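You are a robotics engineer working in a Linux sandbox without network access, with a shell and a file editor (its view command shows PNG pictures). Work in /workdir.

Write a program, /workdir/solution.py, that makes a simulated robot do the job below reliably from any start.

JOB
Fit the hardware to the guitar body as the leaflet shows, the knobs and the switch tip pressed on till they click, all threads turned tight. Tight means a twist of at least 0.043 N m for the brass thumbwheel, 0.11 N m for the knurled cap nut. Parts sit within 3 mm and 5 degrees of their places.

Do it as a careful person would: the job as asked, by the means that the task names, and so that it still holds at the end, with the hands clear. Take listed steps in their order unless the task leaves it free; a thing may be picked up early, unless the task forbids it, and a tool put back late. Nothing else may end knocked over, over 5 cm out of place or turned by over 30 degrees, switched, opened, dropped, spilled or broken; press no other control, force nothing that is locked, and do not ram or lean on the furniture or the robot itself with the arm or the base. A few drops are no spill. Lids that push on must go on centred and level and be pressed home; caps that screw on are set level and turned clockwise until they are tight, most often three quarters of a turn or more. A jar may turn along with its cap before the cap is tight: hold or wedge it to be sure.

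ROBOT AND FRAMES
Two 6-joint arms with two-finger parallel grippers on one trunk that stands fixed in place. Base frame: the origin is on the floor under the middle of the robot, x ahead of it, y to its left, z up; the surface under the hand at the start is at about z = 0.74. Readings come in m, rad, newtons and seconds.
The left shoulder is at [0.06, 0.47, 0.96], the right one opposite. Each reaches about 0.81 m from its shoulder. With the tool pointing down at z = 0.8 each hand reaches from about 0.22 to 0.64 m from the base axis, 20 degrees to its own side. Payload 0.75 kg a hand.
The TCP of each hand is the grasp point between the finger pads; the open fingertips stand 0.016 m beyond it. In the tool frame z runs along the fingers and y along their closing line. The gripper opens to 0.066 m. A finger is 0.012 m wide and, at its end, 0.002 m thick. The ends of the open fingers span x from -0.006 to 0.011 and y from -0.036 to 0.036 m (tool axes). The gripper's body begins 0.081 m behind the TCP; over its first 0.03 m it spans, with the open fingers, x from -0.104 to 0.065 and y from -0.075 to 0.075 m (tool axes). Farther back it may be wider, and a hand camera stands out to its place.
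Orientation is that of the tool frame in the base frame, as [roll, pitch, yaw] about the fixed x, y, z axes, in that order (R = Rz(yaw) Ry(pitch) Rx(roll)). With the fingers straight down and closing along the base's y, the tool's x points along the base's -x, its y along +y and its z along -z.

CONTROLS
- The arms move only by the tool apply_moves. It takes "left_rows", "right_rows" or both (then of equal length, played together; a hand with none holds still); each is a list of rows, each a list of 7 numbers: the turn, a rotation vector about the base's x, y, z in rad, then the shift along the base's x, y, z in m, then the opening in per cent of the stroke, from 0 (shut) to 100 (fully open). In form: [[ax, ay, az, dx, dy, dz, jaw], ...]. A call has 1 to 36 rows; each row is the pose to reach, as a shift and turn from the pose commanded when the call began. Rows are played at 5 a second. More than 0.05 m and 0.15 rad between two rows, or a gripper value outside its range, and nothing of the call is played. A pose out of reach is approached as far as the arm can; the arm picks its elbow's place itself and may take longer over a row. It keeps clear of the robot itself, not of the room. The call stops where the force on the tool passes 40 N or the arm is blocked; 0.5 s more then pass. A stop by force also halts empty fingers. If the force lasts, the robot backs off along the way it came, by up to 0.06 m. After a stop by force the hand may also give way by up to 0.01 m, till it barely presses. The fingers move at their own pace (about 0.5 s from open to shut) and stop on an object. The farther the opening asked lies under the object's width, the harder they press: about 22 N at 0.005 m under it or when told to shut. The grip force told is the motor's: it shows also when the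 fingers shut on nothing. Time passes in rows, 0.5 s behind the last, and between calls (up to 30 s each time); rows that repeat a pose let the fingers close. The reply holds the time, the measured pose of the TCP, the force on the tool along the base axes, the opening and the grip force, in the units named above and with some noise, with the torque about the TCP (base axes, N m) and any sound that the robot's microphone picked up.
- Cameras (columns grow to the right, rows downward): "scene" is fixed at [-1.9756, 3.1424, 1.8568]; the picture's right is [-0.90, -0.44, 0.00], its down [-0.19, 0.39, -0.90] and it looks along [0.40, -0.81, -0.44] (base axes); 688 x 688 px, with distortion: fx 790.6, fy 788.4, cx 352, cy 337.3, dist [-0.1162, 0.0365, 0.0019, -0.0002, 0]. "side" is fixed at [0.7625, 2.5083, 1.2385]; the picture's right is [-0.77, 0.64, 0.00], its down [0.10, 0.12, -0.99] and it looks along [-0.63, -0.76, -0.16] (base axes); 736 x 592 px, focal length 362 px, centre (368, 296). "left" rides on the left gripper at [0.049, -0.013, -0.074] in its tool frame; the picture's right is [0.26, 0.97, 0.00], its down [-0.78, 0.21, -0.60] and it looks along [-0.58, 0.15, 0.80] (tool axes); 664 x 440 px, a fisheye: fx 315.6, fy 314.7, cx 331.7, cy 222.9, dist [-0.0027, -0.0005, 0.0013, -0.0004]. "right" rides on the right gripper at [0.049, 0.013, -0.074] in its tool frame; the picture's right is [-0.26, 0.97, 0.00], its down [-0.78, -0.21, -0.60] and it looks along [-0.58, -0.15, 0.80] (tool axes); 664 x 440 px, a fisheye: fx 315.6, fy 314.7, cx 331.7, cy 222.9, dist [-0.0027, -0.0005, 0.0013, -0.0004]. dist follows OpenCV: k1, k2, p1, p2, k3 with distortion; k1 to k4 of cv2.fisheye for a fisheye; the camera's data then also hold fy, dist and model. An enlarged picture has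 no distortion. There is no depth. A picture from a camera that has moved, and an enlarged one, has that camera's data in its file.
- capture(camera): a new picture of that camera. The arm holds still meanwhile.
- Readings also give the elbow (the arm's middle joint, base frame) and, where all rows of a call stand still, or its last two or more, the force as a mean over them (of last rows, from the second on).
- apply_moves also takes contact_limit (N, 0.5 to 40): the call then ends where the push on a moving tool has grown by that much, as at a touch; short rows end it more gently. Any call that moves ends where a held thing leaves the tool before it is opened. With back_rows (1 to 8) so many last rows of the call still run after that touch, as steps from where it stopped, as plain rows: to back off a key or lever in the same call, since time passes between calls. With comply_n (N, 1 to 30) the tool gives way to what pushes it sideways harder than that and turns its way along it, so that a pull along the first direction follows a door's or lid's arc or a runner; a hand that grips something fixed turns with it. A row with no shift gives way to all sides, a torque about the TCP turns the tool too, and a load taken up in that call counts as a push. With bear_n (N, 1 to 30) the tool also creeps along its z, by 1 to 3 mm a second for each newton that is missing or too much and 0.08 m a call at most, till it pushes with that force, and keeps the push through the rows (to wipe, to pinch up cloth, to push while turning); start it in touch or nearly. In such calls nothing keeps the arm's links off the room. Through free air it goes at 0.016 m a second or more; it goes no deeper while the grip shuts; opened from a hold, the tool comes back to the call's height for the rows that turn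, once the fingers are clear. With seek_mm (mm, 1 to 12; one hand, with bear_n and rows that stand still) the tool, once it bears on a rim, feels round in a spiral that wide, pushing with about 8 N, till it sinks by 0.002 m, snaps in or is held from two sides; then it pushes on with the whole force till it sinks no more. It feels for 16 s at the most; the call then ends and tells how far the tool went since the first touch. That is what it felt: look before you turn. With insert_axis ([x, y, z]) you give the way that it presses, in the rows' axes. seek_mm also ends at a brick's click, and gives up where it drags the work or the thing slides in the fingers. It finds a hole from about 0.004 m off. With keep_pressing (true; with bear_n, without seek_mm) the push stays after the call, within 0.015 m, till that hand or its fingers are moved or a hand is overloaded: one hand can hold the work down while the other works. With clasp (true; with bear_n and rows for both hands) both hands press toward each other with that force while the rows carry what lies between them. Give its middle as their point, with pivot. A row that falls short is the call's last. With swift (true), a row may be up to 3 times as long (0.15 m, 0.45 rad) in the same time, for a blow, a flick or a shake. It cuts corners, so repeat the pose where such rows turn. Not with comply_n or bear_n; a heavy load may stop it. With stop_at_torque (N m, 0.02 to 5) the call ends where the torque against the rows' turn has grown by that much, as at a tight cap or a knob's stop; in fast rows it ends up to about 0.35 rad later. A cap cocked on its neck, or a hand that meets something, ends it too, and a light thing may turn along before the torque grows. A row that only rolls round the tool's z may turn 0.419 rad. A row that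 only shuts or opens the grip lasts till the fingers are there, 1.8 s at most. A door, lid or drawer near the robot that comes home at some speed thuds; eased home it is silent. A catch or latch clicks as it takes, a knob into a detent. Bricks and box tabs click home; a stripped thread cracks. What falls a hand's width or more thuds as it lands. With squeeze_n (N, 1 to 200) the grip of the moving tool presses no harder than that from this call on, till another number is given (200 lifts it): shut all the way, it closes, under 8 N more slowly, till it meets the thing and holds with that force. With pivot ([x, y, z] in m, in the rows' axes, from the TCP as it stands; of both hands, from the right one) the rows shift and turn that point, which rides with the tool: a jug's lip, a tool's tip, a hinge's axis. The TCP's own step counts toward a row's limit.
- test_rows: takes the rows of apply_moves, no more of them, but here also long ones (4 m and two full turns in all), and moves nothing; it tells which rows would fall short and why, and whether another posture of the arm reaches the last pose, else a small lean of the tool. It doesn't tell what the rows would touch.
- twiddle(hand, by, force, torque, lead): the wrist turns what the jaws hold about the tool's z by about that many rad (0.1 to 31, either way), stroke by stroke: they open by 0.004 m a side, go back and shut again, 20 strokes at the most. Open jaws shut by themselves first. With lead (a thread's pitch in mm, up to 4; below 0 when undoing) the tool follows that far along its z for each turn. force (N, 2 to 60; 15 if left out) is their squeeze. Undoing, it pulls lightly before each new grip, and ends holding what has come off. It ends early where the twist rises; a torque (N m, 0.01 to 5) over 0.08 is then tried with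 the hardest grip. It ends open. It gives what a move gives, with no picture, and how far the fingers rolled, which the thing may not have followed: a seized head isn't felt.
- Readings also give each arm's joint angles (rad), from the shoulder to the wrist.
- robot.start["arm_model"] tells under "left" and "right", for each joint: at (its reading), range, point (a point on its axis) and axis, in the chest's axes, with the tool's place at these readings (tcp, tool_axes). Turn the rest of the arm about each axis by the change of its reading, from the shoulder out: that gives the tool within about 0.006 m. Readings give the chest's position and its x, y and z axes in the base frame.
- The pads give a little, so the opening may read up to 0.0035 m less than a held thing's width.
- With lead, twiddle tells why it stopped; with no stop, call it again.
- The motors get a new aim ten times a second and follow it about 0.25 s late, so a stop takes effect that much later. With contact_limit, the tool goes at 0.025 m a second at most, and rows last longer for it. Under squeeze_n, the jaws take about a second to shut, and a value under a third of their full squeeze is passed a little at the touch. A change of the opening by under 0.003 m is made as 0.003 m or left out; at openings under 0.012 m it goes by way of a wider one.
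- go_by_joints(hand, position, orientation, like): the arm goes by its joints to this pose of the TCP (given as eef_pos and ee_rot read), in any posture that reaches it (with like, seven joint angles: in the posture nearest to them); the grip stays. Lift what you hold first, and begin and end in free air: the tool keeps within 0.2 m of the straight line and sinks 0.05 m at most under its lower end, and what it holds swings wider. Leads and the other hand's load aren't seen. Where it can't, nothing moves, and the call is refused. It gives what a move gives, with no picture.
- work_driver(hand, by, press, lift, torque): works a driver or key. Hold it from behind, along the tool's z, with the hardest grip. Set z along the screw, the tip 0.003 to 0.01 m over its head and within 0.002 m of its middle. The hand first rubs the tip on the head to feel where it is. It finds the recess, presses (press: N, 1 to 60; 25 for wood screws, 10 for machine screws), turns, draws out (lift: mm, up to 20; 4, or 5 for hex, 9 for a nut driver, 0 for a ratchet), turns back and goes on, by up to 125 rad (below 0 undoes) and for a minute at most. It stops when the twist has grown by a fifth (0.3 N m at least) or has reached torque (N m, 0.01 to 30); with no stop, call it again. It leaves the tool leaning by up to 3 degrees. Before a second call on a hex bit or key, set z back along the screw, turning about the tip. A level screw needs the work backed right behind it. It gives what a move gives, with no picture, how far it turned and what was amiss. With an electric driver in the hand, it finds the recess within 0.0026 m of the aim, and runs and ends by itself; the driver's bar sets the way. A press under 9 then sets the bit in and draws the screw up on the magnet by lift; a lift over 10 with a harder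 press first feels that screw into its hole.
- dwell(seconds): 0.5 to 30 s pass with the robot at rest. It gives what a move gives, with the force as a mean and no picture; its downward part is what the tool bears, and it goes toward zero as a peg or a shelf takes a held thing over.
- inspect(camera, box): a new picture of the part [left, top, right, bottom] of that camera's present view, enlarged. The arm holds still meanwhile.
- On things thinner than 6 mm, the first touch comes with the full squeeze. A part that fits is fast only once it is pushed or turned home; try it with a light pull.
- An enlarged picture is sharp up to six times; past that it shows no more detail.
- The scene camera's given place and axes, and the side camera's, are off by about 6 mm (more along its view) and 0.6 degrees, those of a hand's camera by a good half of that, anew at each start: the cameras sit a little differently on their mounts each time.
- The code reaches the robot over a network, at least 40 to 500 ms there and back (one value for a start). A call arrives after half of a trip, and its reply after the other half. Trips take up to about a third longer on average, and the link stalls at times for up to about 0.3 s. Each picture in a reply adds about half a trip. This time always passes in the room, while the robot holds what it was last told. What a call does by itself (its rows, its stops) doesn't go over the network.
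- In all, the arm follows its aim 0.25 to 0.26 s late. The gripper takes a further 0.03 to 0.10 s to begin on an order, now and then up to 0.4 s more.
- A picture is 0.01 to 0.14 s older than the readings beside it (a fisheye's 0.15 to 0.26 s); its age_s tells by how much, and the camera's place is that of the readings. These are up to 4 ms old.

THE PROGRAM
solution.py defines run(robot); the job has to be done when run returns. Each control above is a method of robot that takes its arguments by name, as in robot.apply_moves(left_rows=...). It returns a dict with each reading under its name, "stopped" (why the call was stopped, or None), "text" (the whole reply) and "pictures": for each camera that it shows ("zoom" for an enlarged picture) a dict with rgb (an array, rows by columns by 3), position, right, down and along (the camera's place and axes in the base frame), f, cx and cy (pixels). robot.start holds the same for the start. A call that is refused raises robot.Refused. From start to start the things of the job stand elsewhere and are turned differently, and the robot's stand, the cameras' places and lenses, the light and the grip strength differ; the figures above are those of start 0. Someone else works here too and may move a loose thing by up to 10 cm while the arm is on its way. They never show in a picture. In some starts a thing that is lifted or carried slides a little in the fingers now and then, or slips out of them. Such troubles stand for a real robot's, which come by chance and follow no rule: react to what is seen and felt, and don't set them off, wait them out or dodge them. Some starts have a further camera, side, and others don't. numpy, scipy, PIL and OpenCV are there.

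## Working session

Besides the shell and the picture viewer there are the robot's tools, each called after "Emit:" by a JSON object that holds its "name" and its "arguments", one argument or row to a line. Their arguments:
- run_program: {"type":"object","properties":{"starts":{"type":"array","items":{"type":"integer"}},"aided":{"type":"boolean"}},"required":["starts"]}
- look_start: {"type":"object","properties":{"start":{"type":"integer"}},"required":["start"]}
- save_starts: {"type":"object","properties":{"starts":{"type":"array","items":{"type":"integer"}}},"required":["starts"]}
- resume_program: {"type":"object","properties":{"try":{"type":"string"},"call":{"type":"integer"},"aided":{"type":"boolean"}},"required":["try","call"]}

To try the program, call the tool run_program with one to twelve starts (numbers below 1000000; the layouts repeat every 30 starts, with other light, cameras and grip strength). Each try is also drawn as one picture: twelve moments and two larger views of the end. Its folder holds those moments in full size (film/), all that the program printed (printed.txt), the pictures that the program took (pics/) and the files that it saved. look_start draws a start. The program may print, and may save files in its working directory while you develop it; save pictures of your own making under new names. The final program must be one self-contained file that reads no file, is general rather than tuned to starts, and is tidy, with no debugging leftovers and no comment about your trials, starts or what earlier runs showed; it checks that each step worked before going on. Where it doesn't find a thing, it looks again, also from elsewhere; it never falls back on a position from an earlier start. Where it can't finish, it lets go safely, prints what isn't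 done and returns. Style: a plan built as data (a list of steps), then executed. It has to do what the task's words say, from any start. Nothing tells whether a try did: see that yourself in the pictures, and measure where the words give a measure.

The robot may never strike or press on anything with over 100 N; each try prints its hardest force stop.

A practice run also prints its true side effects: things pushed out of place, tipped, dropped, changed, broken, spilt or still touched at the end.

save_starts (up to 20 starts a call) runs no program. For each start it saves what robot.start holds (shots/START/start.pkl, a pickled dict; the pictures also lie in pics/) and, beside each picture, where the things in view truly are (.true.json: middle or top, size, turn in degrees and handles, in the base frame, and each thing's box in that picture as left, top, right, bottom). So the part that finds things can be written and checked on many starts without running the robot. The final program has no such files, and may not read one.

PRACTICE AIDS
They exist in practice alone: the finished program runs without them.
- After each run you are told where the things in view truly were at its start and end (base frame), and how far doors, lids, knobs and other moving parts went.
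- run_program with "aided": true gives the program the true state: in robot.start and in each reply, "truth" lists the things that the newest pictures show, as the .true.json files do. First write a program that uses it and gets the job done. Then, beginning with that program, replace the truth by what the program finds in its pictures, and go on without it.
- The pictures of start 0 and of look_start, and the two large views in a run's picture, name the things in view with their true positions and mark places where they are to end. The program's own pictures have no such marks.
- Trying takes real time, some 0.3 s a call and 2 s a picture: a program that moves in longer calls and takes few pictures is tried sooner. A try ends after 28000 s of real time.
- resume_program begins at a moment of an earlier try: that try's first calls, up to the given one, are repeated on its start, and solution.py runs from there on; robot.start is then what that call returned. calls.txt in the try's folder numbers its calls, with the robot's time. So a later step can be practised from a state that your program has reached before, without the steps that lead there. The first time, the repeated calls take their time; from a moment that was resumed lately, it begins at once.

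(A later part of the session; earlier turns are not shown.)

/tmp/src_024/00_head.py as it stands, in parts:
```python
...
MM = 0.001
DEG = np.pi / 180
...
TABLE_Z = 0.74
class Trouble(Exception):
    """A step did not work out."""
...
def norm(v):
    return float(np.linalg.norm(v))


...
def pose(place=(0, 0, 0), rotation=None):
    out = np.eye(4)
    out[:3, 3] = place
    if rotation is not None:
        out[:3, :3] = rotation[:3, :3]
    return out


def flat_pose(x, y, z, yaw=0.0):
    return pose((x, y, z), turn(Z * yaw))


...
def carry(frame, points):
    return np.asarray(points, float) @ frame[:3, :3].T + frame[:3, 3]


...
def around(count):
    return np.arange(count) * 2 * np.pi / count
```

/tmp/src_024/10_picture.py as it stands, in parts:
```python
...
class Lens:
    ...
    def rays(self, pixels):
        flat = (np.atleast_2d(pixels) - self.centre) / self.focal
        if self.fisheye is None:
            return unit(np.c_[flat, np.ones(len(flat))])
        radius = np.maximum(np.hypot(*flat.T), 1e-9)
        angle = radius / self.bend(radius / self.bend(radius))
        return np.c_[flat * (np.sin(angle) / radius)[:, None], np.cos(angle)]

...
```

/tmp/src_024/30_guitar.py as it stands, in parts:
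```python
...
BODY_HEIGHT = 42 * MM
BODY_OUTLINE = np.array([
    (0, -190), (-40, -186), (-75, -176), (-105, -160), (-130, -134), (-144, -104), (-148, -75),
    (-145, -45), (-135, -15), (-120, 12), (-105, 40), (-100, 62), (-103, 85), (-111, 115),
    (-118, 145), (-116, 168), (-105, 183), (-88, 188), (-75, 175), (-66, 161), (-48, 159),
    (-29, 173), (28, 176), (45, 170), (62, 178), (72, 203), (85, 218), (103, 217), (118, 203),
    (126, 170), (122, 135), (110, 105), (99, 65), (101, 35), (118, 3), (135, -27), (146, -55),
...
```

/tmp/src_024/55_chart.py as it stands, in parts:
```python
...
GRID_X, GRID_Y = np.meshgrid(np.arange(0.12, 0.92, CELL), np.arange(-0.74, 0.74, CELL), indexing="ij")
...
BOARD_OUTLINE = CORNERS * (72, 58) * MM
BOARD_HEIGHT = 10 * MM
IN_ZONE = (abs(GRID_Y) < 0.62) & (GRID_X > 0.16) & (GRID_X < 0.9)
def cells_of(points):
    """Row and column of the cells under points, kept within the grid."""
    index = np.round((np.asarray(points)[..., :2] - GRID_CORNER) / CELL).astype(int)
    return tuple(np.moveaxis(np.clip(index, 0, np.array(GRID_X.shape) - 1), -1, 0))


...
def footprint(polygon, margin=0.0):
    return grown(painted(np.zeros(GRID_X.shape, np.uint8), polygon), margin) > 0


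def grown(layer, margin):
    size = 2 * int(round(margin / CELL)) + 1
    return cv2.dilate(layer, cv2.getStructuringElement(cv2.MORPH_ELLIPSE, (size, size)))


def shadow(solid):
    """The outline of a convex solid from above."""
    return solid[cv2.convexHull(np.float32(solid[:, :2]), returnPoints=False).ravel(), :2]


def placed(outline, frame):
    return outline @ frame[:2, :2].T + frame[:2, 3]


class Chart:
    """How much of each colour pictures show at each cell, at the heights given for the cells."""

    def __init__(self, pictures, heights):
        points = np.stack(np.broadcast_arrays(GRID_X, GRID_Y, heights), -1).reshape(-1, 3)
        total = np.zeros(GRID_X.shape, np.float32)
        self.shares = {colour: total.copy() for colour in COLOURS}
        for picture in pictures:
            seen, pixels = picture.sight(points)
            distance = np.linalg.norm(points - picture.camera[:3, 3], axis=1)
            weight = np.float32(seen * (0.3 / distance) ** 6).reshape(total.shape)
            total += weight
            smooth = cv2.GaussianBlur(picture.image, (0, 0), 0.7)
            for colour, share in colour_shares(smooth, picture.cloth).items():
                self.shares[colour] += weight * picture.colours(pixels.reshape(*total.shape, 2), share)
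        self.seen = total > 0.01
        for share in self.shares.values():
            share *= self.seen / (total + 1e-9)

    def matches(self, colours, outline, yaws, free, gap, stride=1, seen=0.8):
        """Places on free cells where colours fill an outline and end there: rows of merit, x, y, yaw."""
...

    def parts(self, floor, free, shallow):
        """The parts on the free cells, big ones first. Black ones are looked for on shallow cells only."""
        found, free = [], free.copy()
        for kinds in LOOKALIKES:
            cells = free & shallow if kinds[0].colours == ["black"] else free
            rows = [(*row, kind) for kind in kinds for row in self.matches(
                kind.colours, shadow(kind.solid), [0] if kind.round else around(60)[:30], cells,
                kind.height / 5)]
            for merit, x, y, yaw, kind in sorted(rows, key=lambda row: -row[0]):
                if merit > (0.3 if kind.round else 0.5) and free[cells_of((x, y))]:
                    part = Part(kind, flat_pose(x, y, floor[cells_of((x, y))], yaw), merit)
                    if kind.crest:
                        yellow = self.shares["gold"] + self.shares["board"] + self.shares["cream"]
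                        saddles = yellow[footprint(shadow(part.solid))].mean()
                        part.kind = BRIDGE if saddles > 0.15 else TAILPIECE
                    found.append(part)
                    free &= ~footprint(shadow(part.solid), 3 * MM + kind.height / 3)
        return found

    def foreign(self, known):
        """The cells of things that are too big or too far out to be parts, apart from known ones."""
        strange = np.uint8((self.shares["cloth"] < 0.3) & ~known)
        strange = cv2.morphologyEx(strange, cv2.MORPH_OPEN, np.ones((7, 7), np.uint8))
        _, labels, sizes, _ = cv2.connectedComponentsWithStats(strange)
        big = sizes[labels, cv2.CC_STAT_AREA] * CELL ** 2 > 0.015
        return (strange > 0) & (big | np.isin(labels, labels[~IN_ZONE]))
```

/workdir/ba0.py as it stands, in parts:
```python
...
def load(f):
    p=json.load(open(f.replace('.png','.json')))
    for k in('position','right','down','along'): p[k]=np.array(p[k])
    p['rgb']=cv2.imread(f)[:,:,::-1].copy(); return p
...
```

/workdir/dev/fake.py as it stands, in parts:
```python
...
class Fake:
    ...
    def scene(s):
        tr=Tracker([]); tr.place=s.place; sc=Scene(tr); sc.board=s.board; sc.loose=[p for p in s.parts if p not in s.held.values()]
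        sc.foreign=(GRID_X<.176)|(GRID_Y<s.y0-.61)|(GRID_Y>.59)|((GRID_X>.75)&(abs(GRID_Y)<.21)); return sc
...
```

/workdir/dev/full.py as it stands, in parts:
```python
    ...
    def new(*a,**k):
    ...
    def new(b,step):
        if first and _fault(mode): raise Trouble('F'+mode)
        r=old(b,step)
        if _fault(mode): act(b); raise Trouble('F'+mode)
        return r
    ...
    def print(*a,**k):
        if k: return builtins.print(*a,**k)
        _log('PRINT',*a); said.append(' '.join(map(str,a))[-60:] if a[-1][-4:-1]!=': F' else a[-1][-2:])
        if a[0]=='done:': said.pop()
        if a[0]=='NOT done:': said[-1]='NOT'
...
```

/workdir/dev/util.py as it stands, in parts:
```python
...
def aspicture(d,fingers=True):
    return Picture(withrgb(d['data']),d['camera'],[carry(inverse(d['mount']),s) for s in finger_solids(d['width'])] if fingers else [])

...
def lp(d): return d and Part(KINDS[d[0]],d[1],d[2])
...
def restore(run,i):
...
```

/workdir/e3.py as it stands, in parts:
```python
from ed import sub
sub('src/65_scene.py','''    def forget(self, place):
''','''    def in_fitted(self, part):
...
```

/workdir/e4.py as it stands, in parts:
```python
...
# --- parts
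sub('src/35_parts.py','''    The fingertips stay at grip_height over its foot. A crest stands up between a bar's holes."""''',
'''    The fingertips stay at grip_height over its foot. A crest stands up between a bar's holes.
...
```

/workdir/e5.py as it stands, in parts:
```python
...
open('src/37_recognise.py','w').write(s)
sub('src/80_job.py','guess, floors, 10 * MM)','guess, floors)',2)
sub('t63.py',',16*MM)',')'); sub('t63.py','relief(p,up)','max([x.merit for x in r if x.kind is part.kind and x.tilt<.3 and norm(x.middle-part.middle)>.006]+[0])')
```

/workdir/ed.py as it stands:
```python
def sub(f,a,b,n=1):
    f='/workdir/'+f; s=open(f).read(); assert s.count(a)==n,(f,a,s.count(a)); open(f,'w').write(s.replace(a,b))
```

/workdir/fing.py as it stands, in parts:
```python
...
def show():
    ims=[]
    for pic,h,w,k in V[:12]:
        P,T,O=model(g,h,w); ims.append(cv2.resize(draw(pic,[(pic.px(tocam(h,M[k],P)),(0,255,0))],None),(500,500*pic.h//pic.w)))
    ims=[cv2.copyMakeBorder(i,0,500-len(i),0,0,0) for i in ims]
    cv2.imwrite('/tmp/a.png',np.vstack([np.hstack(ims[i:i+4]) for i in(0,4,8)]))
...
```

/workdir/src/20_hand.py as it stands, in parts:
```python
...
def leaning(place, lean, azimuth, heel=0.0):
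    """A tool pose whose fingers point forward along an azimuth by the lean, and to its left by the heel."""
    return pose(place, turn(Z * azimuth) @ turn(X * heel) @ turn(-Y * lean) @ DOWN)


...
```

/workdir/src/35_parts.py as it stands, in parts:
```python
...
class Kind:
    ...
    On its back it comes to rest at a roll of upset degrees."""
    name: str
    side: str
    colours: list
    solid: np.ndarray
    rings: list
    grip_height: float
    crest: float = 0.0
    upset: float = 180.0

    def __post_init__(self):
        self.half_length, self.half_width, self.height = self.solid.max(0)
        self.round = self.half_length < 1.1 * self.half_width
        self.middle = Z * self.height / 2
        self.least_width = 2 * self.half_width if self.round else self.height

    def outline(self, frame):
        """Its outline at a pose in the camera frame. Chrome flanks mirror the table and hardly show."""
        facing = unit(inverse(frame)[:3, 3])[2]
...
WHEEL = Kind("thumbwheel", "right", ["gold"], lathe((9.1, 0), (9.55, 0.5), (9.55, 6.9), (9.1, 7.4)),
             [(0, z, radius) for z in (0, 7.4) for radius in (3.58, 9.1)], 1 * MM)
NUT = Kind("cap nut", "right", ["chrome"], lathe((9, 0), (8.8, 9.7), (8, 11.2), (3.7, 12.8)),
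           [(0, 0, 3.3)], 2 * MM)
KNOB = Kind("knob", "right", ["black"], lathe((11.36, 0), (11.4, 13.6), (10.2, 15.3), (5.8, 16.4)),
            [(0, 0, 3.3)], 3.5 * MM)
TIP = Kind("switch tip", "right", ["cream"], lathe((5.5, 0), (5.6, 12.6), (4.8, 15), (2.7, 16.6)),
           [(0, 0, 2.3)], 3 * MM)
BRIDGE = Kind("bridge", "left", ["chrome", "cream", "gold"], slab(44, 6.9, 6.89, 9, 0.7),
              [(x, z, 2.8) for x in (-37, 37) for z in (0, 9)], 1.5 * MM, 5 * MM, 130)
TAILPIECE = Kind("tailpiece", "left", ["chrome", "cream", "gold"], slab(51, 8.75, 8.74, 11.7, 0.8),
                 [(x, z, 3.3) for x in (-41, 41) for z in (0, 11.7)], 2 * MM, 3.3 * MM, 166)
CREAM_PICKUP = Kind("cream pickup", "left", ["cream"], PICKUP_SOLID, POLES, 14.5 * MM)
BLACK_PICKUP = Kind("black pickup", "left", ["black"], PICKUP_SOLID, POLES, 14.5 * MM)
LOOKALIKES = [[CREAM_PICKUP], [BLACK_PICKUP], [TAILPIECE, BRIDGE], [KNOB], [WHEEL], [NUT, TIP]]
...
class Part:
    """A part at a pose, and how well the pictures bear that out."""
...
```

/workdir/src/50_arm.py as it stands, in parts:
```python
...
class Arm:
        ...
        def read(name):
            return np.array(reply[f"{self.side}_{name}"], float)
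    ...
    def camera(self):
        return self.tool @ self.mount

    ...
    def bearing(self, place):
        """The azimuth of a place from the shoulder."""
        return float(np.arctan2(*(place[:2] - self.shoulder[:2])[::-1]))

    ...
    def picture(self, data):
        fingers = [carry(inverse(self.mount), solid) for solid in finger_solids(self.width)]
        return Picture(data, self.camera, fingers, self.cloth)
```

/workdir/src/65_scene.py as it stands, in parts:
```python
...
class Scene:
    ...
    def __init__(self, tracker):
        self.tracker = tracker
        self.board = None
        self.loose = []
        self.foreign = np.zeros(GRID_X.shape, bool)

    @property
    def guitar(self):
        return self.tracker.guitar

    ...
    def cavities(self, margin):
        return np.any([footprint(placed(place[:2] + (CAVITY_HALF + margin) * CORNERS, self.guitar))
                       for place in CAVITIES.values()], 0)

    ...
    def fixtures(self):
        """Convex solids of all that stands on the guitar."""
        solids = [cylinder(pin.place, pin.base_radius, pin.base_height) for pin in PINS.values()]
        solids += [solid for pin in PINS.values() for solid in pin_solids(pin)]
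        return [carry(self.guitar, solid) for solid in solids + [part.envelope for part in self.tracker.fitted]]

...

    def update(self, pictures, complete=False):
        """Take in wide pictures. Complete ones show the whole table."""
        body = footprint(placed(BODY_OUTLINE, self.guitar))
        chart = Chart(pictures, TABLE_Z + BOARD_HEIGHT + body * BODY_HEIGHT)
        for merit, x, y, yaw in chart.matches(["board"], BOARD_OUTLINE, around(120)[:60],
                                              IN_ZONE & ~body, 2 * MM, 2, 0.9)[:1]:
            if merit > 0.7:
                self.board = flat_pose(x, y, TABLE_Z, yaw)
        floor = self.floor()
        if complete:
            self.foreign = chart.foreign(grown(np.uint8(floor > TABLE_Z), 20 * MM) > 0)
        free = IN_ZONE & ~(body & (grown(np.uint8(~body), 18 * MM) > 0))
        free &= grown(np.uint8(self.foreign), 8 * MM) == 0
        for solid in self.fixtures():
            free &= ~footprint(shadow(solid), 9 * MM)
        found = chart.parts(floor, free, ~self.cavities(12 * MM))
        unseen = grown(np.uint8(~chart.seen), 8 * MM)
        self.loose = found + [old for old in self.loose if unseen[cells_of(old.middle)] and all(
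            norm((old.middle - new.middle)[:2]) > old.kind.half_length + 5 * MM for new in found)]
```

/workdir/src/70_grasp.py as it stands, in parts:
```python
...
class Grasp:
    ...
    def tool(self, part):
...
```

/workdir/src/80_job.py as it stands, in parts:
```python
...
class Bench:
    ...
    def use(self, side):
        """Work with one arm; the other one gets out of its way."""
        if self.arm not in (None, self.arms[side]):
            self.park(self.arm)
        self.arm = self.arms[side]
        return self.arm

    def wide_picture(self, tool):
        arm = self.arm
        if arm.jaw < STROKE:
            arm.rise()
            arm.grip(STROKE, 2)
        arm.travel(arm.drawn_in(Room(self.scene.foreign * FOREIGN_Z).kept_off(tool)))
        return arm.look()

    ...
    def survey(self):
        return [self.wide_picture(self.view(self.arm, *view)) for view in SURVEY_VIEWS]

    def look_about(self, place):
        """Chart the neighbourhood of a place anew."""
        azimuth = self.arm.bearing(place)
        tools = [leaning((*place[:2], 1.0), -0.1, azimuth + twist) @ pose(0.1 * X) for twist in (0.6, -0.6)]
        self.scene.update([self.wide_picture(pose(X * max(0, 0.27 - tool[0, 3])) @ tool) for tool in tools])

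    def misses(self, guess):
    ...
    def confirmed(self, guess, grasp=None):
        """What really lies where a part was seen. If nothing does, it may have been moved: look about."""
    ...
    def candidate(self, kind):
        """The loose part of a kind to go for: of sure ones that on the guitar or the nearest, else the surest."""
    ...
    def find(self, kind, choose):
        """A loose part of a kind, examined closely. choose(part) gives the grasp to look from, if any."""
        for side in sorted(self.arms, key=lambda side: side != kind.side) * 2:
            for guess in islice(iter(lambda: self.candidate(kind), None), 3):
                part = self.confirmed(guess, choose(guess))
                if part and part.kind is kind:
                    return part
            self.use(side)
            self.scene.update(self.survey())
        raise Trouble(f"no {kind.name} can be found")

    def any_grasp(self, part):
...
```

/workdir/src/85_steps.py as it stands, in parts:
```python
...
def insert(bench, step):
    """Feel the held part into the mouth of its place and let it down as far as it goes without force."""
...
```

View /tmp/a.png

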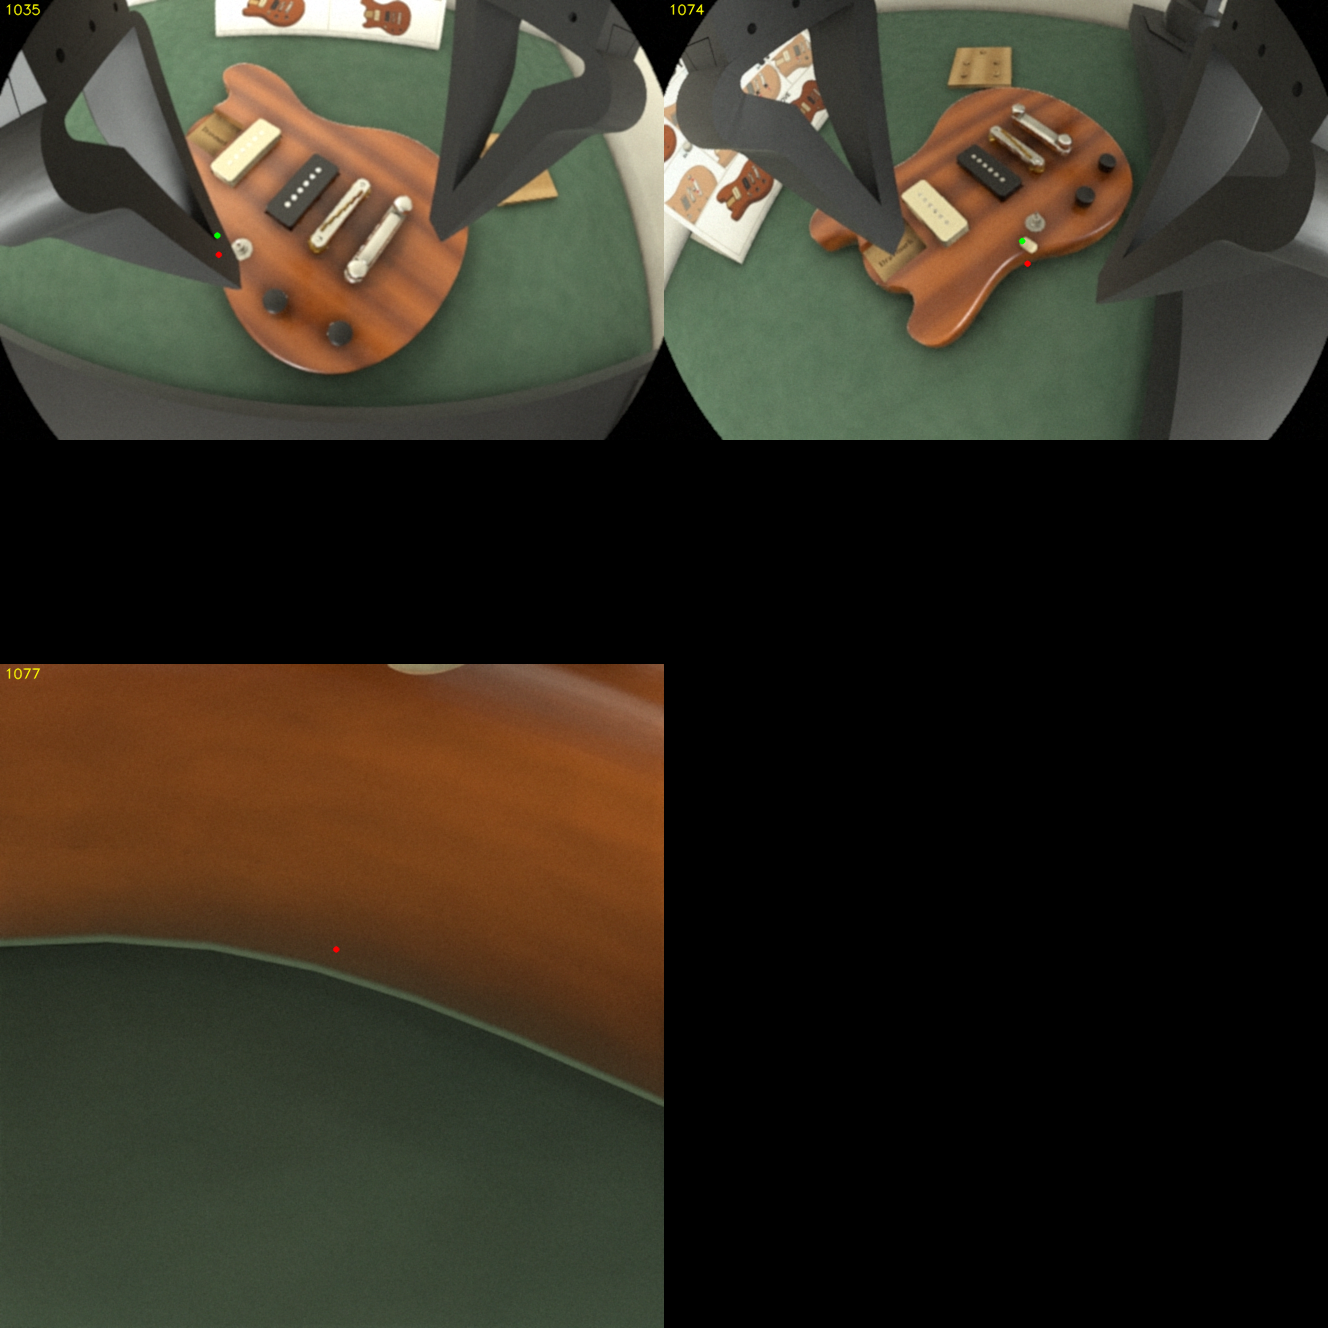

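```bash
cd /workdir; cat > /tmp/ed3.py <<'EOF'
import sys; sys.path.insert(0,'/workdir')
from ed import sub
sub('src/55_chart.py','''    """How much of each colour pictures show at each cell, at the heights given for the cells."""

    def __init__(self, pictures, heights):
        points = np.stack(np.broadcast_arrays(GRID_X, GRID_Y, heights), -1).reshape(-1, 3)
''','''    """How much of each colour pictures show a little above each cell. body holds the guitar's cells."""

    def __init__(self, pictures, body):
        points = np.dstack([GRID_X, GRID_Y, TABLE_Z + BOARD_HEIGHT + body * BODY_HEIGHT]).reshape(-1, 3)
''')
sub('src/55_chart.py','''            distance = np.linalg.norm(points - picture.camera[:3, 3], axis=1)
''','''            rays = picture.camera[:3, 3] - points
            past_body = points + rays * (BODY_HEIGHT - BOARD_HEIGHT) / rays[:, 2:]
            seen &= body.ravel() | ~body[cells_of(past_body)]
            distance = np.linalg.norm(rays, axis=1)
''')
sub('src/65_scene.py','Chart(pictures, TABLE_Z + BOARD_HEIGHT + body * BODY_HEIGHT)','Chart(pictures, body)')
sub('src/65_scene.py','''        free = IN_ZONE & ~(body & (grown(np.uint8(~body), 18 * MM) > 0))
        free &= grown(np.uint8(self.foreign), 8 * MM) == 0
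        for solid in self.fixtures():
            free &= ~footprint(shadow(solid), 9 * MM)
''','''        free = IN_ZONE & ~(body & (grown(np.uint8(~body), BAND) > 0))
        free &= grown(np.uint8(self.foreign), 8 * MM) == 0
        for solid in self.fixtures():
            free &= ~footprint(shadow(solid), FIX)
''')
EOF
python3 /tmp/ed3.py
cat > t67.py <<'EOF'
exec(open('dev/util.py').read())
KN={'brass thumbwheel':WHEEL,'knurled cap nut':NUT,'control knob':KNOB,'switch tip':TIP,'bridge':BRIDGE,'stop tailpiece':TAILPIECE,'cream pickup':CREAM_PICKUP,'black pickup':BLACK_PICKUP}
U=pickle.load(open('/tmp/updates.pkl','rb')); name=sys.argv[1]; half=int(sys.argv[2]); exec(sys.argv[3]); out=[]
U=[u for i,u in enumerate(U) if len(u['shots'])==10 and i%2 or len(u['shots'])<10 and (u['run'][:3]!='023' or i%4==0)]
for u in U[half::2]:
    b=restore(u['run'],max(1,u['step'])); d=u['shots'][-1]; b.tracker.place=d['place']; b.tracker.fitted=[lp(p) for p in d['fitted']]; b.scene.loose=[]
    P=[]
    for s in u['shots']: p=aspicture(s); p.cloth=s['cloth']; P.append(p)
    if u['step']==0: b.scene.board=None
    b.scene.update(P,u['step']==0)
    T={}
    for s in u['shots']:
        for t in s['truth'] or []:
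            if t['name'] in KN: T[(t['name'],*np.round(t['centre'][:2],2))]=t
    G=b.tracker.guitar; body=footprint(placed(BODY_OUTLINE,G)); edge=cv2.distanceTransform(np.uint8(body),cv2.DIST_L2,5)*2-cv2.distanceTransform(np.uint8(~body),cv2.DIST_L2,5)*2
    T=[t for t in T.values() if not any(f.kind is KN[t['name']] and norm((carry(G,f.middle)-t['centre'])[:2])<.015 for f in b.tracker.fitted)]
    out.append(dict(run=u['run'],call=u['call'],n=len(P),board=b.scene.board is not None,T=[(KN[t['name']].name,np.array(t['centre']),t['tilt'],edge[cells_of(t['centre'])]) for t in T],F=[(p.kind.name,p.middle,p.merit,edge[cells_of(p.middle)]) for p in b.scene.loose],fitted=[f.kind.name for f in b.tracker.fitted]))
pickle.dump(out,open(f'/tmp/u_{name}{half}.pkl','wb'))
EOF
cat > t68.py <<'EOF'
import pickle,sys,numpy as np
for name in sys.argv[1:]:
    O=sum((pickle.load(open(f'/tmp/u_{name}{h}.pkl','rb')) for h in (0,1)),[]); miss=[];false=[];n=0
    grp=lambda k:{'tailpiece':'bridge','switch tip':'cap nut'}.get(k,k)
    for o in O:
        d=lambda t,f:np.linalg.norm((t[1]-f[1])[:2])
        for t in o['T']:
            if o['n']==10 or t[3]>-40:
                n+=1
                if not any(grp(f[0])==grp(t[0]) and d(t,f)<.018 for f in o['F']): miss.append((o['run'],o['call'],o['n'],t[0],t[2],round(t[3])))
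        for f in o['F']:
            if not any(d(t,f)<.025 for t in o['T']): false.append((o['run'],o['call'],o['n'],f[0],round(f[2],2),round(f[3])))
    print(name,len(O),'truths',n,'missed',len(miss),'of which first survey',sum(m[2]==10 for m in miss),'false',len(false),'first',sum(m[2]==10 for m in false),'no board',sum(not o['board'] for o in O))
    if name==sys.argv[-1]:
        for m in sorted(miss): print('  miss',*m)
        import collections
        C=collections.defaultdict(list)
        for f in false: C[f[3],'table' if f[5]<-40 else 'beside' if f[5]<0 else 'band' if f[5]<18 else 'body'].append(f[4])
        for k in sorted(C): print('  false',k,len(C[k]),np.percentile(C[k],[50,90,100]).round(2))
EOF
export OMP_NUM_THREADS=1; time (python3 t67.py occ 0 'BAND=.003;FIX=.009' & python3 t67.py occ 1 'BAND=.003;FIX=.009'; wait); python3 t68.py occ
```

```text
occ 190 truths 382 missed 71 of which first survey 3 false 412 first 51 no board 0
  miss 020_start9 196 5 thumbwheel 0 -17
  miss 020_start9 305 5 switch tip 0 -40
  miss 020_start9 415 5 switch tip 0 -38
  miss 020_start9 470 5 switch tip 0 -38
  miss 021_start25 780 2 switch tip 4 26
  miss 021_start25 790 2 switch tip 4 26
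  miss 021_start25 800 2 switch tip 4 26
  miss 021_start25 821 2 switch tip 4 26
  miss 021_start25 840 2 switch tip 4 26
  miss 021_start25 850 2 switch tip 4 26
  miss 021_start25 861 2 switch tip 4 26
  miss 021_start25 872 2 switch tip 4 26
  miss 021_start25 882 2 switch tip 4 26
  miss 021_start25 893 2 switch tip 4 26
  miss 021_start25 912 2 switch tip 4 26
  miss 021_start25 933 2 switch tip 4 26
  miss 021_start25 944 2 switch tip 4 26
  miss 021_start25 954 2 switch tip 4 26
  miss 021_start25 965 2 switch tip 4 26
  miss 021_start25 976 2 switch tip 4 26
  miss 021_start25 986 2 switch tip 4 26
  miss 021_start25 996 2 switch tip 4 26
  miss 021_start25 1007 2 switch tip 4 26
  miss 021_start25 1022 5 switch tip 4 26
  miss 021_start25 1033 2 switch tip 4 26
  miss 021_start25 1043 2 switch tip 4 26
  miss 021_start25 1058 5 switch tip 4 26
  miss 021_start25 1083 5 switch tip 4 26
  miss 021_start25 1094 2 switch tip 4 26
  miss 021_start25 1109 5 switch tip 4 26
  miss 021_start25 1124 5 switch tip 4 26
  miss 021_start25 1135 2 switch tip 4 26
  miss 021_start25 1154 2 switch tip 4 26
  miss 021_start25 1165 2 switch tip 4 26
  miss 021_start25 1176 2 switch tip 4 26
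  miss 021_start25 1186 2 switch tip 4 26
  miss 021_start25 1196 2 switch tip 4 26
  miss 021_start25 1207 2 switch tip 4 26
  miss 021_start25 1226 2 switch tip 4 26
  miss 023_start1 421 5 thumbwheel 0 102
  miss 023_start2 261 5 thumbwheel 0 98
  miss 023_start4 60 10 black pickup 0 -152
  miss 023_start4 60 10 bridge 0 -161
  miss 023_start4 60 10 cream pickup 0 -124
  miss 023_start4 156 5 thumbwheel 0 92
  miss 023_start4 341 5 thumbwheel 43 102
  miss 023_start4 431 5 thumbwheel 43 102
  miss 023_start4 495 5 thumbwheel 43 102
  miss 023_start4 585 5 thumbwheel 43 102
  miss 024_start31 145 5 thumbwheel 34 101
  miss 024_start31 485 5 tailpiece 0 97
  miss 024_start31 712 5 cap nut 0 92
  miss 024_start31 953 5 black pickup 0 107
  miss 024_start31 1054 5 knob 0 40
  miss 024_start33 126 5 thumbwheel 40 97
  miss 024_start33 732 5 thumbwheel 180 98
  miss 024_start33 1166 5 thumbwheel 180 99
  miss 024_start35 288 5 thumbwheel 0 98
  miss 024_start35 583 5 tailpiece 166 119
  miss 024_start35 618 5 tailpiece 166 119
  miss 024_start35 858 5 cap nut 0 90
  miss 024_start36 383 5 tailpiece 0 95
  miss 024_start36 491 5 cap nut 0 92
  miss 024_start36 895 5 knob 0 47
  miss 024_start36 1162 2 switch tip 90 13
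  miss 024_start39 149 5 thumbwheel 0 105
  miss 024_start39 294 5 thumbwheel 37 98
  miss 024_start41 344 5 tailpiece 0 93
  miss 024_start41 525 5 cap nut 0 86
  miss 024_start41 688 5 black pickup 0 113
  miss 024_start41 869 5 knob 0 36
  false ('bridge', 'band') 27 [0.61 0.65 0.72]
  false ('bridge', 'table') 2 [0.52 0.52 0.52]
  false ('cap nut', 'band') 39 [0.37 0.46 0.54]
  false ('cap nut', 'beside') 4 [0.34 0.36 0.37]
  false ('cap nut', 'body') 11 [0.55 0.7  0.71]
  false ('cap nut', 'table') 71 [0.36 0.5  0.73]
  false ('knob', 'band') 11 [0.41 0.49 0.54]
  false ('knob', 'beside') 1 [0.32 0.32 0.32]
  false ('knob', 'body') 1 [0.38 0.38 0.38]
  false ('knob', 'table') 1 [0.37 0.37 0.37]
  false ('switch tip', 'band') 77 [0.33 0.41 0.57]
  false ('switch tip', 'beside') 43 [0.35 0.84 0.9 ]
  false ('switch tip', 'body') 26 [0.41 0.48 0.78]
  false ('switch tip', 'table') 74 [0.38 0.49 0.57]
  false ('tailpiece', 'band') 16 [0.58 0.68 0.76]
  false ('tailpiece', 'body') 1 [0.62 0.62 0.62]
  false ('tailpiece', 'table') 7 [0.51 0.55 0.62]
real	8m55.489s
user	16m38.750s
sys	0m12.065s
```

```bash
cd /workdir; grep -a "update" runs/023_start4/out.txt | head -2; grep -a update runs/020_start9/out.txt; python3 - <<'EOF'
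import pickle,numpy as np
np.set_printoptions(precision=3,suppress=True)
O=sum((pickle.load(open(f'/tmp/u_occ{h}.pkl','rb')) for h in (0,1)),[])
for o in O:
    if (o['run'],o['call']) in(('023_start4',60),('020_start9',196)):
        print(o['run'],[(t[0],t[1]) for t in o['T']]); print([(f[0],f[1],round(f[2],2)) for f in o['F']])
    for f in o['F']:
        if f[2]>.6 and f[0] in('switch tip','cap nut') and not any(np.linalg.norm((t[1]-f[1])[:2])<.025 for t in o['T']): print(o['run'],o['call'],o['n'],f[0],f[1],round(f[2],2),round(f[3]))
EOF
```

```text
  65.9 #60  update cream pickup 660 276 m0.79; black pickup 370 226 m0.84; tailpiece 460 432 m0.85; bridge 570 278 m0.75; knob 390 -446 m0.84; knob 548 -478 m0.84; thumbwheel 468 -352 m0.76; thumbwheel 466 -306 m0.76; cap nut 700 -320 m0.83; switch tip 602 -412 m0.82; cap nut 540 -408 m0.57
 206.6 #156    update knob 390 -446 m0.84; knob 548 -478 m0.82; thumbwheel 466 -306 m0.77; cap nut 700 -320 m0.82; switch tip 602 -412 m0.80; cap nut 540 -408 m0.58; switch tip 680 268 m0.37; switch tip 634 108 m0.31; switch tip 644 88 m0.31; tailpiece 460 432 m0.85; bridge 570 278 m0.75; black pickup 409 344 m1.14
  67.6 #60  update cream pickup 562 276 m0.88; black pickup 552 420 m0.84; tailpiece 674 416 m0.95; bridge 458 272 m0.73; knob 598 -262 m0.89; knob 638 -408 m0.86; thumbwheel 444 -294 m0.82; thumbwheel 442 -340 m0.75; switch tip 378 -250 m0.84; cap nut 638 -456 m0.83; cap nut 586 -324 m0.77
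 281.0 #196    update knob 596 -262 m0.87; knob 638 -408 m0.84; cap nut 586 -324 m0.80; cap nut 638 -456 m0.80; switch tip 378 -250 m0.79; cream pickup 562 276 m0.88; black pickup 552 420 m0.84; tailpiece 674 416 m0.95; bridge 458 272 m0.73
 301.6 #211    update cream pickup 562 276 m0.88; black pickup 552 418 m0.83; tailpiece 676 416 m0.95; bridge 456 270 m0.74; thumbwheel 260 50 m0.72; knob 596 -262 m0.87; knob 638 -408 m0.84; cap nut 586 -324 m0.80; cap nut 638 -456 m0.80; switch tip 378 -250 m0.79
 381.2 #265      update cream pickup 572 290 m0.69; cream pickup 548 272 m0.55; bridge 456 270 m0.87; knob 554 396 m0.45; thumbwheel 258 48 m0.71; cap nut 586 -324 m0.81; switch tip 376 -252 m0.80; switch tip 470 -412 m0.35; cap nut 560 416 m0.35; switch tip 504 -414 m0.34; switch tip 414 -408 m0.33; tailpiece 676 416 m0.95; knob 596 -262 m0.87; knob 638 -408 m0.84; cap nut 638 -456 m0.80
 399.9 #275      update cream pickup 572 290 m0.69; cream pickup 548 272 m0.52; bridge 456 270 m0.87; knob 556 398 m0.64; thumbwheel 258 48 m0.70; cap nut 586 -324 m0.88; switch tip 376 -252 m0.81; switch tip 414 -408 m0.34; switch tip 504 -412 m0.32; switch tip 468 -410 m0.32; cap nut 730 186 m0.32; cap nut 560 416 m0.35; tailpiece 676 416 m0.95; knob 596 -262 m0.87; knob 638 -408 m0.84; cap nut 638 -456 m0.80
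 420.8 #290    update knob 596 -262 m0.85; knob 638 -408 m0.84; cap nut 638 -456 m0.81; switch tip 378 -250 m0.79; cap nut 586 -324 m0.79; cap nut 730 184 m0.34; switch tip 626 124 m0.31; cream pickup 572 290 m0.69; cream pickup 548 272 m0.52; bridge 456 270 m0.87; knob 556 398 m0.64; cap nut 560 416 m0.35; tailpiece 676 416 m0.95
 441.4 #305    update cream pickup 562 276 m0.88; black pickup 552 418 m0.83; tailpiece 676 416 m0.95; bridge 456 270 m0.73; thumbwheel 260 50 m0.73; knob 596 -262 m0.85; knob 638 -408 m0.84; cap nut 638 -456 m0.81; switch tip 378 -250 m0.79; cap nut 586 -324 m0.79
 460.5 #320    update knob 596 -262 m0.88; knob 638 -408 m0.84; switch tip 378 -250 m0.80; cap nut 638 -456 m0.79; cap nut 586 -324 m0.78; switch tip 626 124 m0.31; cream pickup 562 276 m0.88; black pickup 552 418 m0.83; tailpiece 676 416 m0.95; bridge 456 270 m0.73
 490.9 #345    update knob 596 -262 m0.87; knob 638 -408 m0.86; cap nut 638 -456 m0.82; cap nut 586 -322 m0.79; switch tip 376 -250 m0.77; cap nut 730 184 m0.33; cream pickup 562 276 m0.88; black pickup 552 418 m0.83; tailpiece 676 416 m0.95; bridge 456 270 m0.73
 510.9 #360    update cream pickup 562 276 m0.88; black pickup 552 418 m0.83; tailpiece 676 416 m0.95; bridge 456 270 m0.72; thumbwheel 260 50 m0.73; knob 596 -262 m0.87; knob 638 -408 m0.86; cap nut 638 -456 m0.82; cap nut 586 -322 m0.79; switch tip 376 -250 m0.77
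 529.9 #375    update knob 596 -262 m0.88; knob 638 -408 m0.85; cap nut 638 -456 m0.81; cap nut 586 -324 m0.80; switch tip 378 -250 m0.77; switch tip 630 122 m0.30; cream pickup 562 276 m0.88; black pickup 552 418 m0.83; tailpiece 676 416 m0.95; bridge 456 270 m0.72
 559.9 #400    update knob 596 -262 m0.87; knob 638 -408 m0.84; switch tip 378 -250 m0.80; cap nut 586 -324 m0.80; cap nut 638 -456 m0.79; cap nut 730 186 m0.33; switch tip 626 124 m0.31; cream pickup 562 276 m0.88; black pickup 552 418 m0.83; tailpiece 676 416 m0.95; bridge 456 270 m0.72
 579.6 #415    update cream pickup 562 276 m0.88; black pickup 552 418 m0.83; tailpiece 676 416 m0.95; bridge 456 270 m0.72; thumbwheel 260 50 m0.72; knob 596 -262 m0.87; knob 638 -408 m0.84; switch tip 378 -250 m0.80; cap nut 586 -324 m0.80; cap nut 638 -456 m0.79
 598.3 #430    update knob 596 -262 m0.87; knob 638 -408 m0.85; cap nut 638 -456 m0.83; switch tip 378 -250 m0.82; cap nut 586 -324 m0.79; cap nut 730 186 m0.36; cream pickup 562 276 m0.88; black pickup 552 418 m0.83; tailpiece 676 416 m0.95; bridge 456 270 m0.72
 628.4 #455    update knob 596 -262 m0.86; knob 638 -408 m0.83; cap nut 636 -456 m0.82; cap nut 586 -324 m0.82; switch tip 378 -250 m0.80; cap nut 730 186 m0.36; cream pickup 562 276 m0.88; black pickup 552 418 m0.83; tailpiece 676 416 m0.95; bridge 456 270 m0.72
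 649.3 #470    update cream pickup 562 276 m0.87; black pickup 552 418 m0.83; tailpiece 676 416 m0.95; bridge 456 270 m0.72; thumbwheel 260 50 m0.73; knob 596 -262 m0.86; knob 638 -408 m0.83; cap nut 636 -456 m0.82; cap nut 586 -324 m0.82; switch tip 378 -250 m0.80
 668.9 #485    update knob 596 -262 m0.86; knob 638 -408 m0.86; cap nut 638 -456 m0.83; cap nut 586 -324 m0.80; switch tip 378 -250 m0.77; cap nut 730 184 m0.32; cream pickup 562 276 m0.87; black pickup 552 418 m0.83; tailpiece 676 416 m0.95; bridge 456 270 m0.72
020_start17 125 2 cap nut [0.698 0.236 0.746] 0.73 -52
021_start25 821 2 cap nut [ 0.362 -0.154  0.788] 0.7 69
021_start25 933 2 cap nut [ 0.366 -0.152  0.788] 0.7 72
023_start1 421 5 cap nut [0.28  0.294 0.746] 0.72 -156
023_start3 352 5 cap nut [0.64  0.266 0.746] 0.69 -174
024_start33 288 5 cap nut [0.638 0.266 0.746] 0.6 -175
024_start36 1035 5 switch tip [0.324 0.108 0.748] 0.9 -20
024_start36 1093 5 switch tip [0.324 0.108 0.748] 0.87 -20
024_start36 1307 5 switch tip [0.322 0.106 0.748] 0.86 -22
024_start36 1411 5 switch tip [0.322 0.106 0.748] 0.84 -22
020_start17 136 2 switch tip [ 0.638 -0.19   0.79 ] 0.69 18
020_start9 [('cream pickup', array([0.559, 0.275, 0.753])), ('black pickup', array([0.552, 0.414, 0.753])), ('bridge', array([0.458, 0.269, 0.747])), ('tailpiece', array([0.676, 0.412, 0.747])), ('cap nut', array([ 0.585, -0.327,  0.747])), ('cap nut', array([ 0.635, -0.46 ,  0.747])), ('knob', array([ 0.635, -0.412,  0.748])), ('knob', array([ 0.595, -0.267,  0.748])), ('switch tip', array([ 0.376, -0.253,  0.748])), ('thumbwheel', array([0.258, 0.048, 0.743]))]
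[('knob', array([ 0.596, -0.262,  0.748]), np.float64(0.87)), ('knob', array([ 0.638, -0.408,  0.748]), np.float64(0.84)), ('cap nut', array([ 0.586, -0.324,  0.746]), np.float64(0.8)), ('cap nut', array([ 0.638, -0.456,  0.746]), np.float64(0.8)), ('switch tip', array([ 0.378, -0.25 ,  0.748]), np.float64(0.79))]
021_start25 1033 2 switch tip [0.304 0.01  0.79 ] 0.78 39
021_start25 1058 5 cap nut [ 0.294 -0.106  0.788] 0.63 76
023_start4 [('cream pickup', array([0.643, 0.292, 0.753])), ('black pickup', array([0.356, 0.238, 0.753])), ('bridge', array([0.556, 0.292, 0.747])), ('tailpiece', array([0.446, 0.441, 0.747])), ('cap nut', array([ 0.7  , -0.304,  0.747])), ('knob', array([ 0.39 , -0.434,  0.748])), ('thumbwheel', array([ 0.465, -0.338,  0.759])), ('thumbwheel', array([ 0.462, -0.293,  0.759])), ('cap nut', array([ 0.54 , -0.395,  0.757])), ('knob', array([ 0.551, -0.465,  0.748])), ('switch tip', array([ 0.604, -0.398,  0.748]))]
[('cream pickup', array([0.66 , 0.276, 0.752]), np.float64(0.79)), ('black pickup', array([0.37 , 0.226, 0.752]), np.float64(0.84)), ('tailpiece', array([0.46 , 0.432, 0.746]), np.float64(0.85)), ('bridge', array([0.57 , 0.278, 0.744]), np.float64(0.75)), ('bridge', array([ 0.696, -0.064,  0.786]), np.float64(0.57)), ('knob', array([ 0.39 , -0.446,  0.748]), np.float64(0.84)), ('knob', array([ 0.548, -0.478,  0.748]), np.float64(0.84)), ('thumbwheel', array([ 0.468, -0.352,  0.754]), np.float64(0.76)), ('thumbwheel', array([ 0.466, -0.306,  0.754]), np.float64(0.76)), ('cap nut', array([ 0.7  , -0.32 ,  0.746]), np.float64(0.83)), ('switch tip', array([ 0.602, -0.412,  0.748]), np.float64(0.82)), ('cap nut', array([ 0.54 , -0.408,  0.756]), np.float64(0.57)), ('cap nut', array([0.688, 0.07 , 0.788]), np.float64(0.4)), ('cap nut', array([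 0.71 , -0.158,  0.788]), np.float64(0.39))]
024_start36 1074 2 cap nut [ 0.372 -0.146  0.788] 0.71 68
024_start36 1142 5 switch tip [0.324 0.108 0.748] 0.86 -20
024_start36 1262 5 switch tip [0.324 0.108 0.748] 0.84 -20
024_start36 1460 5 switch tip [0.324 0.108 0.748] 0.84 -20
```

```bash
cd /workdir; cat > /tmp/ed4.py <<'EOF'
import sys,re; sys.path.insert(0,'/workdir')
from ed import sub
s=open('/workdir/src/55_chart.py').read()
a=s.index('    def parts(self'); b=s.index('    def foreign(self')
s=s[:a]+'''    def parts(self, kinds, floor, free):
        """The parts of some kinds that look alike, on the free cells."""
        found, free = [], free.copy()
        yellow = self.shares["gold"] + self.shares["board"] + self.shares["cream"]
        rows = [(*row, kind) for kind in kinds for row in self.matches(
            kind.colours, shadow(kind.solid), [0] if kind.round else around(60)[:30], free, kind.height / 5)]
        for merit, x, y, yaw, kind in sorted(rows, key=lambda row: -row[0]):
            if merit > (0.3 if kind.round else 0.5) and free[cells_of((x, y))]:
                part = Part(kind, flat_pose(x, y, floor[cells_of((x, y))], yaw), merit)
                if BRIDGE in kinds:     # it is told from the tailpiece by its brass saddles
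                    part.kind = BRIDGE if yellow[footprint(shadow(part.solid))].mean() > 0.15 else TAILPIECE
                found.append(part)
                free &= ~hidden_by(part)
        return found

'''+s[b:]
s=s.replace('''def placed(outline, frame):''','''def hidden_by(part):
    """The cells that a part covers in pictures from above and a little aside."""
    return footprint(shadow(part.solid), 3 * MM + part.kind.height / 3)


def placed(outline, frame):''')
open('/workdir/src/55_chart.py','w').write(s)
s=open('/workdir/src/65_scene.py').read()
a=s.index('    def update(self')
s=s[:a]+'''    def plain_cells(self, rim, gap):
        """Cells off the guitar's glossy rim, by one margin, and away from what stands on it, by another."""
        body = footprint(placed(BODY_OUTLINE, self.guitar))
        plain = IN_ZONE & ~(body & (grown(np.uint8(~body), rim) > 0))
        for solid in self.fixtures():
            plain &= ~footprint(shadow(solid), gap)
        return plain & (grown(np.uint8(self.foreign), 8 * MM) == 0)

    def parts_on(self, chart):
        """The loose parts that a chart shows, big ones first, and faint signs of a kind that is missing."""
        floor, found, taken = self.floor(), [], np.zeros(GRID_X.shape, bool)
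        plain, fitted = self.plain_cells(18 * MM, 9 * MM), [part.kind for part in self.tracker.fitted]
        for kinds in LOOKALIKES:
            kinds = [kind for kind in kinds if fitted.count(kind) < kind.count]
            free = self.plain_cells(3 * MM, 3 * MM) if self.missing in kinds else plain
            if any(kind.colours == ["black"] for kind in kinds):
                free = free & ~self.cavities(12 * MM)
            for part in chart.parts(kinds, floor, free & ~taken):
                if self.missing in kinds and not (part.kind is self.missing and plain[cells_of(part.middle)]):
                    part = Part(self.missing, part.frame, 0.6 * part.merit)
                found.append(part)
                taken |= hidden_by(part)
        return found

    def update(self, pictures, complete=False):
        """Take in wide pictures. Complete ones show the whole table."""
        body = footprint(placed(BODY_OUTLINE, self.guitar))
        chart = Chart(pictures, body)
        for merit, x, y, yaw in chart.matches(["board"], BOARD_OUTLINE, around(120)[:60],
                                              IN_ZONE & ~body, 2 * MM, 2, 0.9)[:1]:
            if merit > 0.7:
                self.board = flat_pose(x, y, TABLE_Z, yaw)
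        if complete:
            self.foreign = chart.foreign(grown(np.uint8(self.floor() > TABLE_Z), 20 * MM) > 0)
        found = self.parts_on(chart)
        unseen = grown(np.uint8(~chart.seen), 8 * MM)

        def near(old, new, share):
            return norm((old.middle - new.middle)[:2]) < share * old.kind.half_length + 5 * MM

        def best_known(new):
            same = [old for old in self.loose if old.kind is new.kind and near(old, new, 0.5)]
            return max([new] + same, key=lambda part: part.merit + 0.3 * (part.tilt > 50 * DEG))

        self.loose = [best_known(new) for new in found] + [
            old for old in self.loose
            if unseen[cells_of(old.middle)] and not any(near(old, new, 1) for new in found)]


'''
s=s.replace('''        self.loose = []
''','''        self.loose = []
        self.missing = None     # a kind of part that is being searched for high and low
''')
open('/workdir/src/65_scene.py','w').write(s)
sub('src/35_parts.py','''    upset: float = 180.0
''','''    upset: float = 180.0
    count: int = 1
''')
sub('src/35_parts.py','''for radius in (3.58, 9.1)], 1 * MM)''','''for radius in (3.58, 9.1)], 1 * MM, count=2)''')
sub('src/35_parts.py','''[(0, 0, 3.3)], 2 * MM)''','''[(0, 0, 3.3)], 2 * MM, count=2)''')
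sub('src/35_parts.py','''[(0, 0, 3.3)], 3.5 * MM)''','''[(0, 0, 3.3)], 3.5 * MM, count=2)''')
sub('src/80_job.py','''    def look_about(self, place):
        """Chart the neighbourhood of a place anew."""
        azimuth = self.arm.bearing(place)
        tools = [leaning((*place[:2], 1.0), -0.1, azimuth + twist) @ pose(0.1 * X) for twist in (0.6, -0.6)]
        self.scene.update([self.wide_picture(pose(X * max(0, 0.27 - tool[0, 3])) @ tool) for tool in tools])
''','''    def look_about(self, place, *pictures):
        """Chart the neighbourhood of a place anew, and what further pictures show."""
        azimuth = self.arm.bearing(place)
        tools = [leaning((*place[:2], 1.0), -0.1, azimuth + twist) @ pose(0.1 * X) for twist in (0.6, -0.6)]
        tools = [pose(X * max(0, 0.27 - tool[0, 3])) @ tool for tool in tools]
        self.scene.update([*pictures, *map(self.wide_picture, tools)])
''')
sub('src/80_job.py','''        for side in sorted(self.arms, key=lambda side: side != kind.side) * 2:
            for guess in islice(iter(lambda: self.candidate(kind), None), 3):
                part = self.confirmed(guess, choose(guess))
                if part and part.kind is kind:
                    return part
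            self.use(side)
            self.scene.update(self.survey())
        raise Trouble(f"no {kind.name} can be found")
''','''        try:
            for side in [None] + sorted(self.arms, key=lambda side: side != kind.side):
                if side:
                    self.scene.missing = kind
                    self.use(side)
                    self.look_about(self.tracker.guitar[:3, 3], *self.survey())
                for guess in islice(iter(lambda: self.candidate(kind), None), 5):
                    part = self.confirmed(guess, choose(guess))
                    if part and part.kind is kind:
                        return part
        finally:
            self.scene.missing = None
        raise Trouble(f"no {kind.name} can be found")
''')
EOF
python3 /tmp/ed4.py; sed -n '/def confirmed/,/def any_grasp/p' src/80_job.py
```

```text
    def confirmed(self, guess, grasp=None):
        """What really lies where a part was seen. If nothing does, it may have been moved: look about."""
        part = self.examine(guess, grasp)
        if part is None:
            if not self.misses(guess):
                self.look_about(guess.middle)
            self.false_parts.append(guess.middle)
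        return part

    def candidate(self, kind):
        """The loose part of a kind to go for: of sure ones that on the guitar or the nearest, else the surest."""
        def rank(part):
            on_table = part.middle[2] < TABLE_Z + BODY_HEIGHT - CAVITY_DEPTH / 2
            distance = norm(part.middle - self.arms[kind.side].shoulder)
            return max(0, GOOD_MERIT - part.merit) + 0.15 * self.misses(part), on_table, distance

        return min((part for part in self.scene.loose if part.kind is kind), key=rank, default=None)

    def find(self, kind, choose):
        """A loose part of a kind, examined closely. choose(part) gives the grasp to look from, if any."""
        try:
            for side in [None] + sorted(self.arms, key=lambda side: side != kind.side):
                if side:
                    self.scene.missing = kind
                    self.use(side)
                    self.look_about(self.tracker.guitar[:3, 3], *self.survey())
                for guess in islice(iter(lambda: self.candidate(kind), None), 5):
                    part = self.confirmed(guess, choose(guess))
                    if part and part.kind is kind:
                        return part
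        finally:
            self.scene.missing = None
        raise Trouble(f"no {kind.name} can be found")

    def any_grasp(self, part):
```

```bash
cd /workdir; sed -i "s/^U=\[u for i,u in enumerate(U) if .*/U=[u for i,u in enumerate(U) if SEL(i,u)]/; s/^    b.scene.update(P,u\['step'\]==0)/    b.scene.missing=MISS and PLAN[u['step']].kind; b.scene.update(P,u['step']==0)/" t67.py
export OMP_NUM_THREADS=1; A='MISS=None;SEL=lambda i,u:len(u["shots"])==10 and i%3==0 or len(u["shots"])<10 and i%7==0 and u["run"]!="021_start25"'; time (python3 t67.py new 0 "$A" & python3 t67.py new 1 "$A"; wait); python3 t68.py new
A='MISS=1;SEL=lambda i,u:u["run"]=="024_start36" and u["call"]>1000 and i%3==0'; time (python3 t67.py th 0 "$A" & python3 t67.py th 1 "$A"; wait); python3 t68.py th;  python3 - <<'EOF'
import pickle,numpy as np
np.set_printoptions(precision=3,suppress=True)
for o in sum((pickle.load(open(f'/tmp/u_th{h}.pkl','rb')) for h in (0,1)),[]): print(o['call'],o['n'],[(f[0][:3],*np.round(f[1][:2]*1000).astype(int).tolist(),round(float(f[2]),2)) for f in o['F']])
EOF
```

```text
new 37 truths 171 missed 5 of which first survey 0 false 28 first 1 no board 0
  miss 023_start4 156 5 thumbwheel 0 92
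  miss 023_start4 416 2 thumbwheel 43 102
  miss 023_start4 555 2 thumbwheel 43 102
  miss 024_start33 126 5 thumbwheel 40 97
  miss 024_start41 344 5 tailpiece 0 93
  false ('bridge', 'table') 1 [0.62 0.62 0.62]
  false ('cap nut', 'table') 6 [0.32 0.49 0.58]
  false ('knob', 'beside') 1 [0.32 0.32 0.32]
  false ('knob', 'body') 1 [0.38 0.38 0.38]
  false ('switch tip', 'beside') 3 [0.32 0.32 0.32]
  false ('switch tip', 'body') 3 [0.34 0.61 0.68]
  false ('switch tip', 'table') 12 [0.38 0.61 0.64]
  false ('tailpiece', 'table') 1 [0.58 0.58 0.58]
th 8 truths 8 missed 1 of which first survey 0 false 1 first 0 no board 0
  miss 024_start36 1162 2 switch tip 90 13
  false ('switch tip', 'table') 1 [0.3 0.3 0.3]
1074 2 [('swi', 322, 64, 0.47)]
1162 2 [('swi', 520, -244, 0.3)]
1288 5 [('swi', 320, 62, 0.44)]
1422 2 [('swi', 324, 66, 0.49)]
1123 5 [('swi', 322, 64, 0.47)]
1213 5 [('swi', 322, 64, 0.44)]
1337 5 [('swi', 322, 64, 0.45)]
1490 5 [('swi', 320, 62, 0.44)]
real	2m12.869s
user	3m59.960s
sys	0m4.817s

real	0m11.916s
user	0m20.951s
sys	0m0.942s
```

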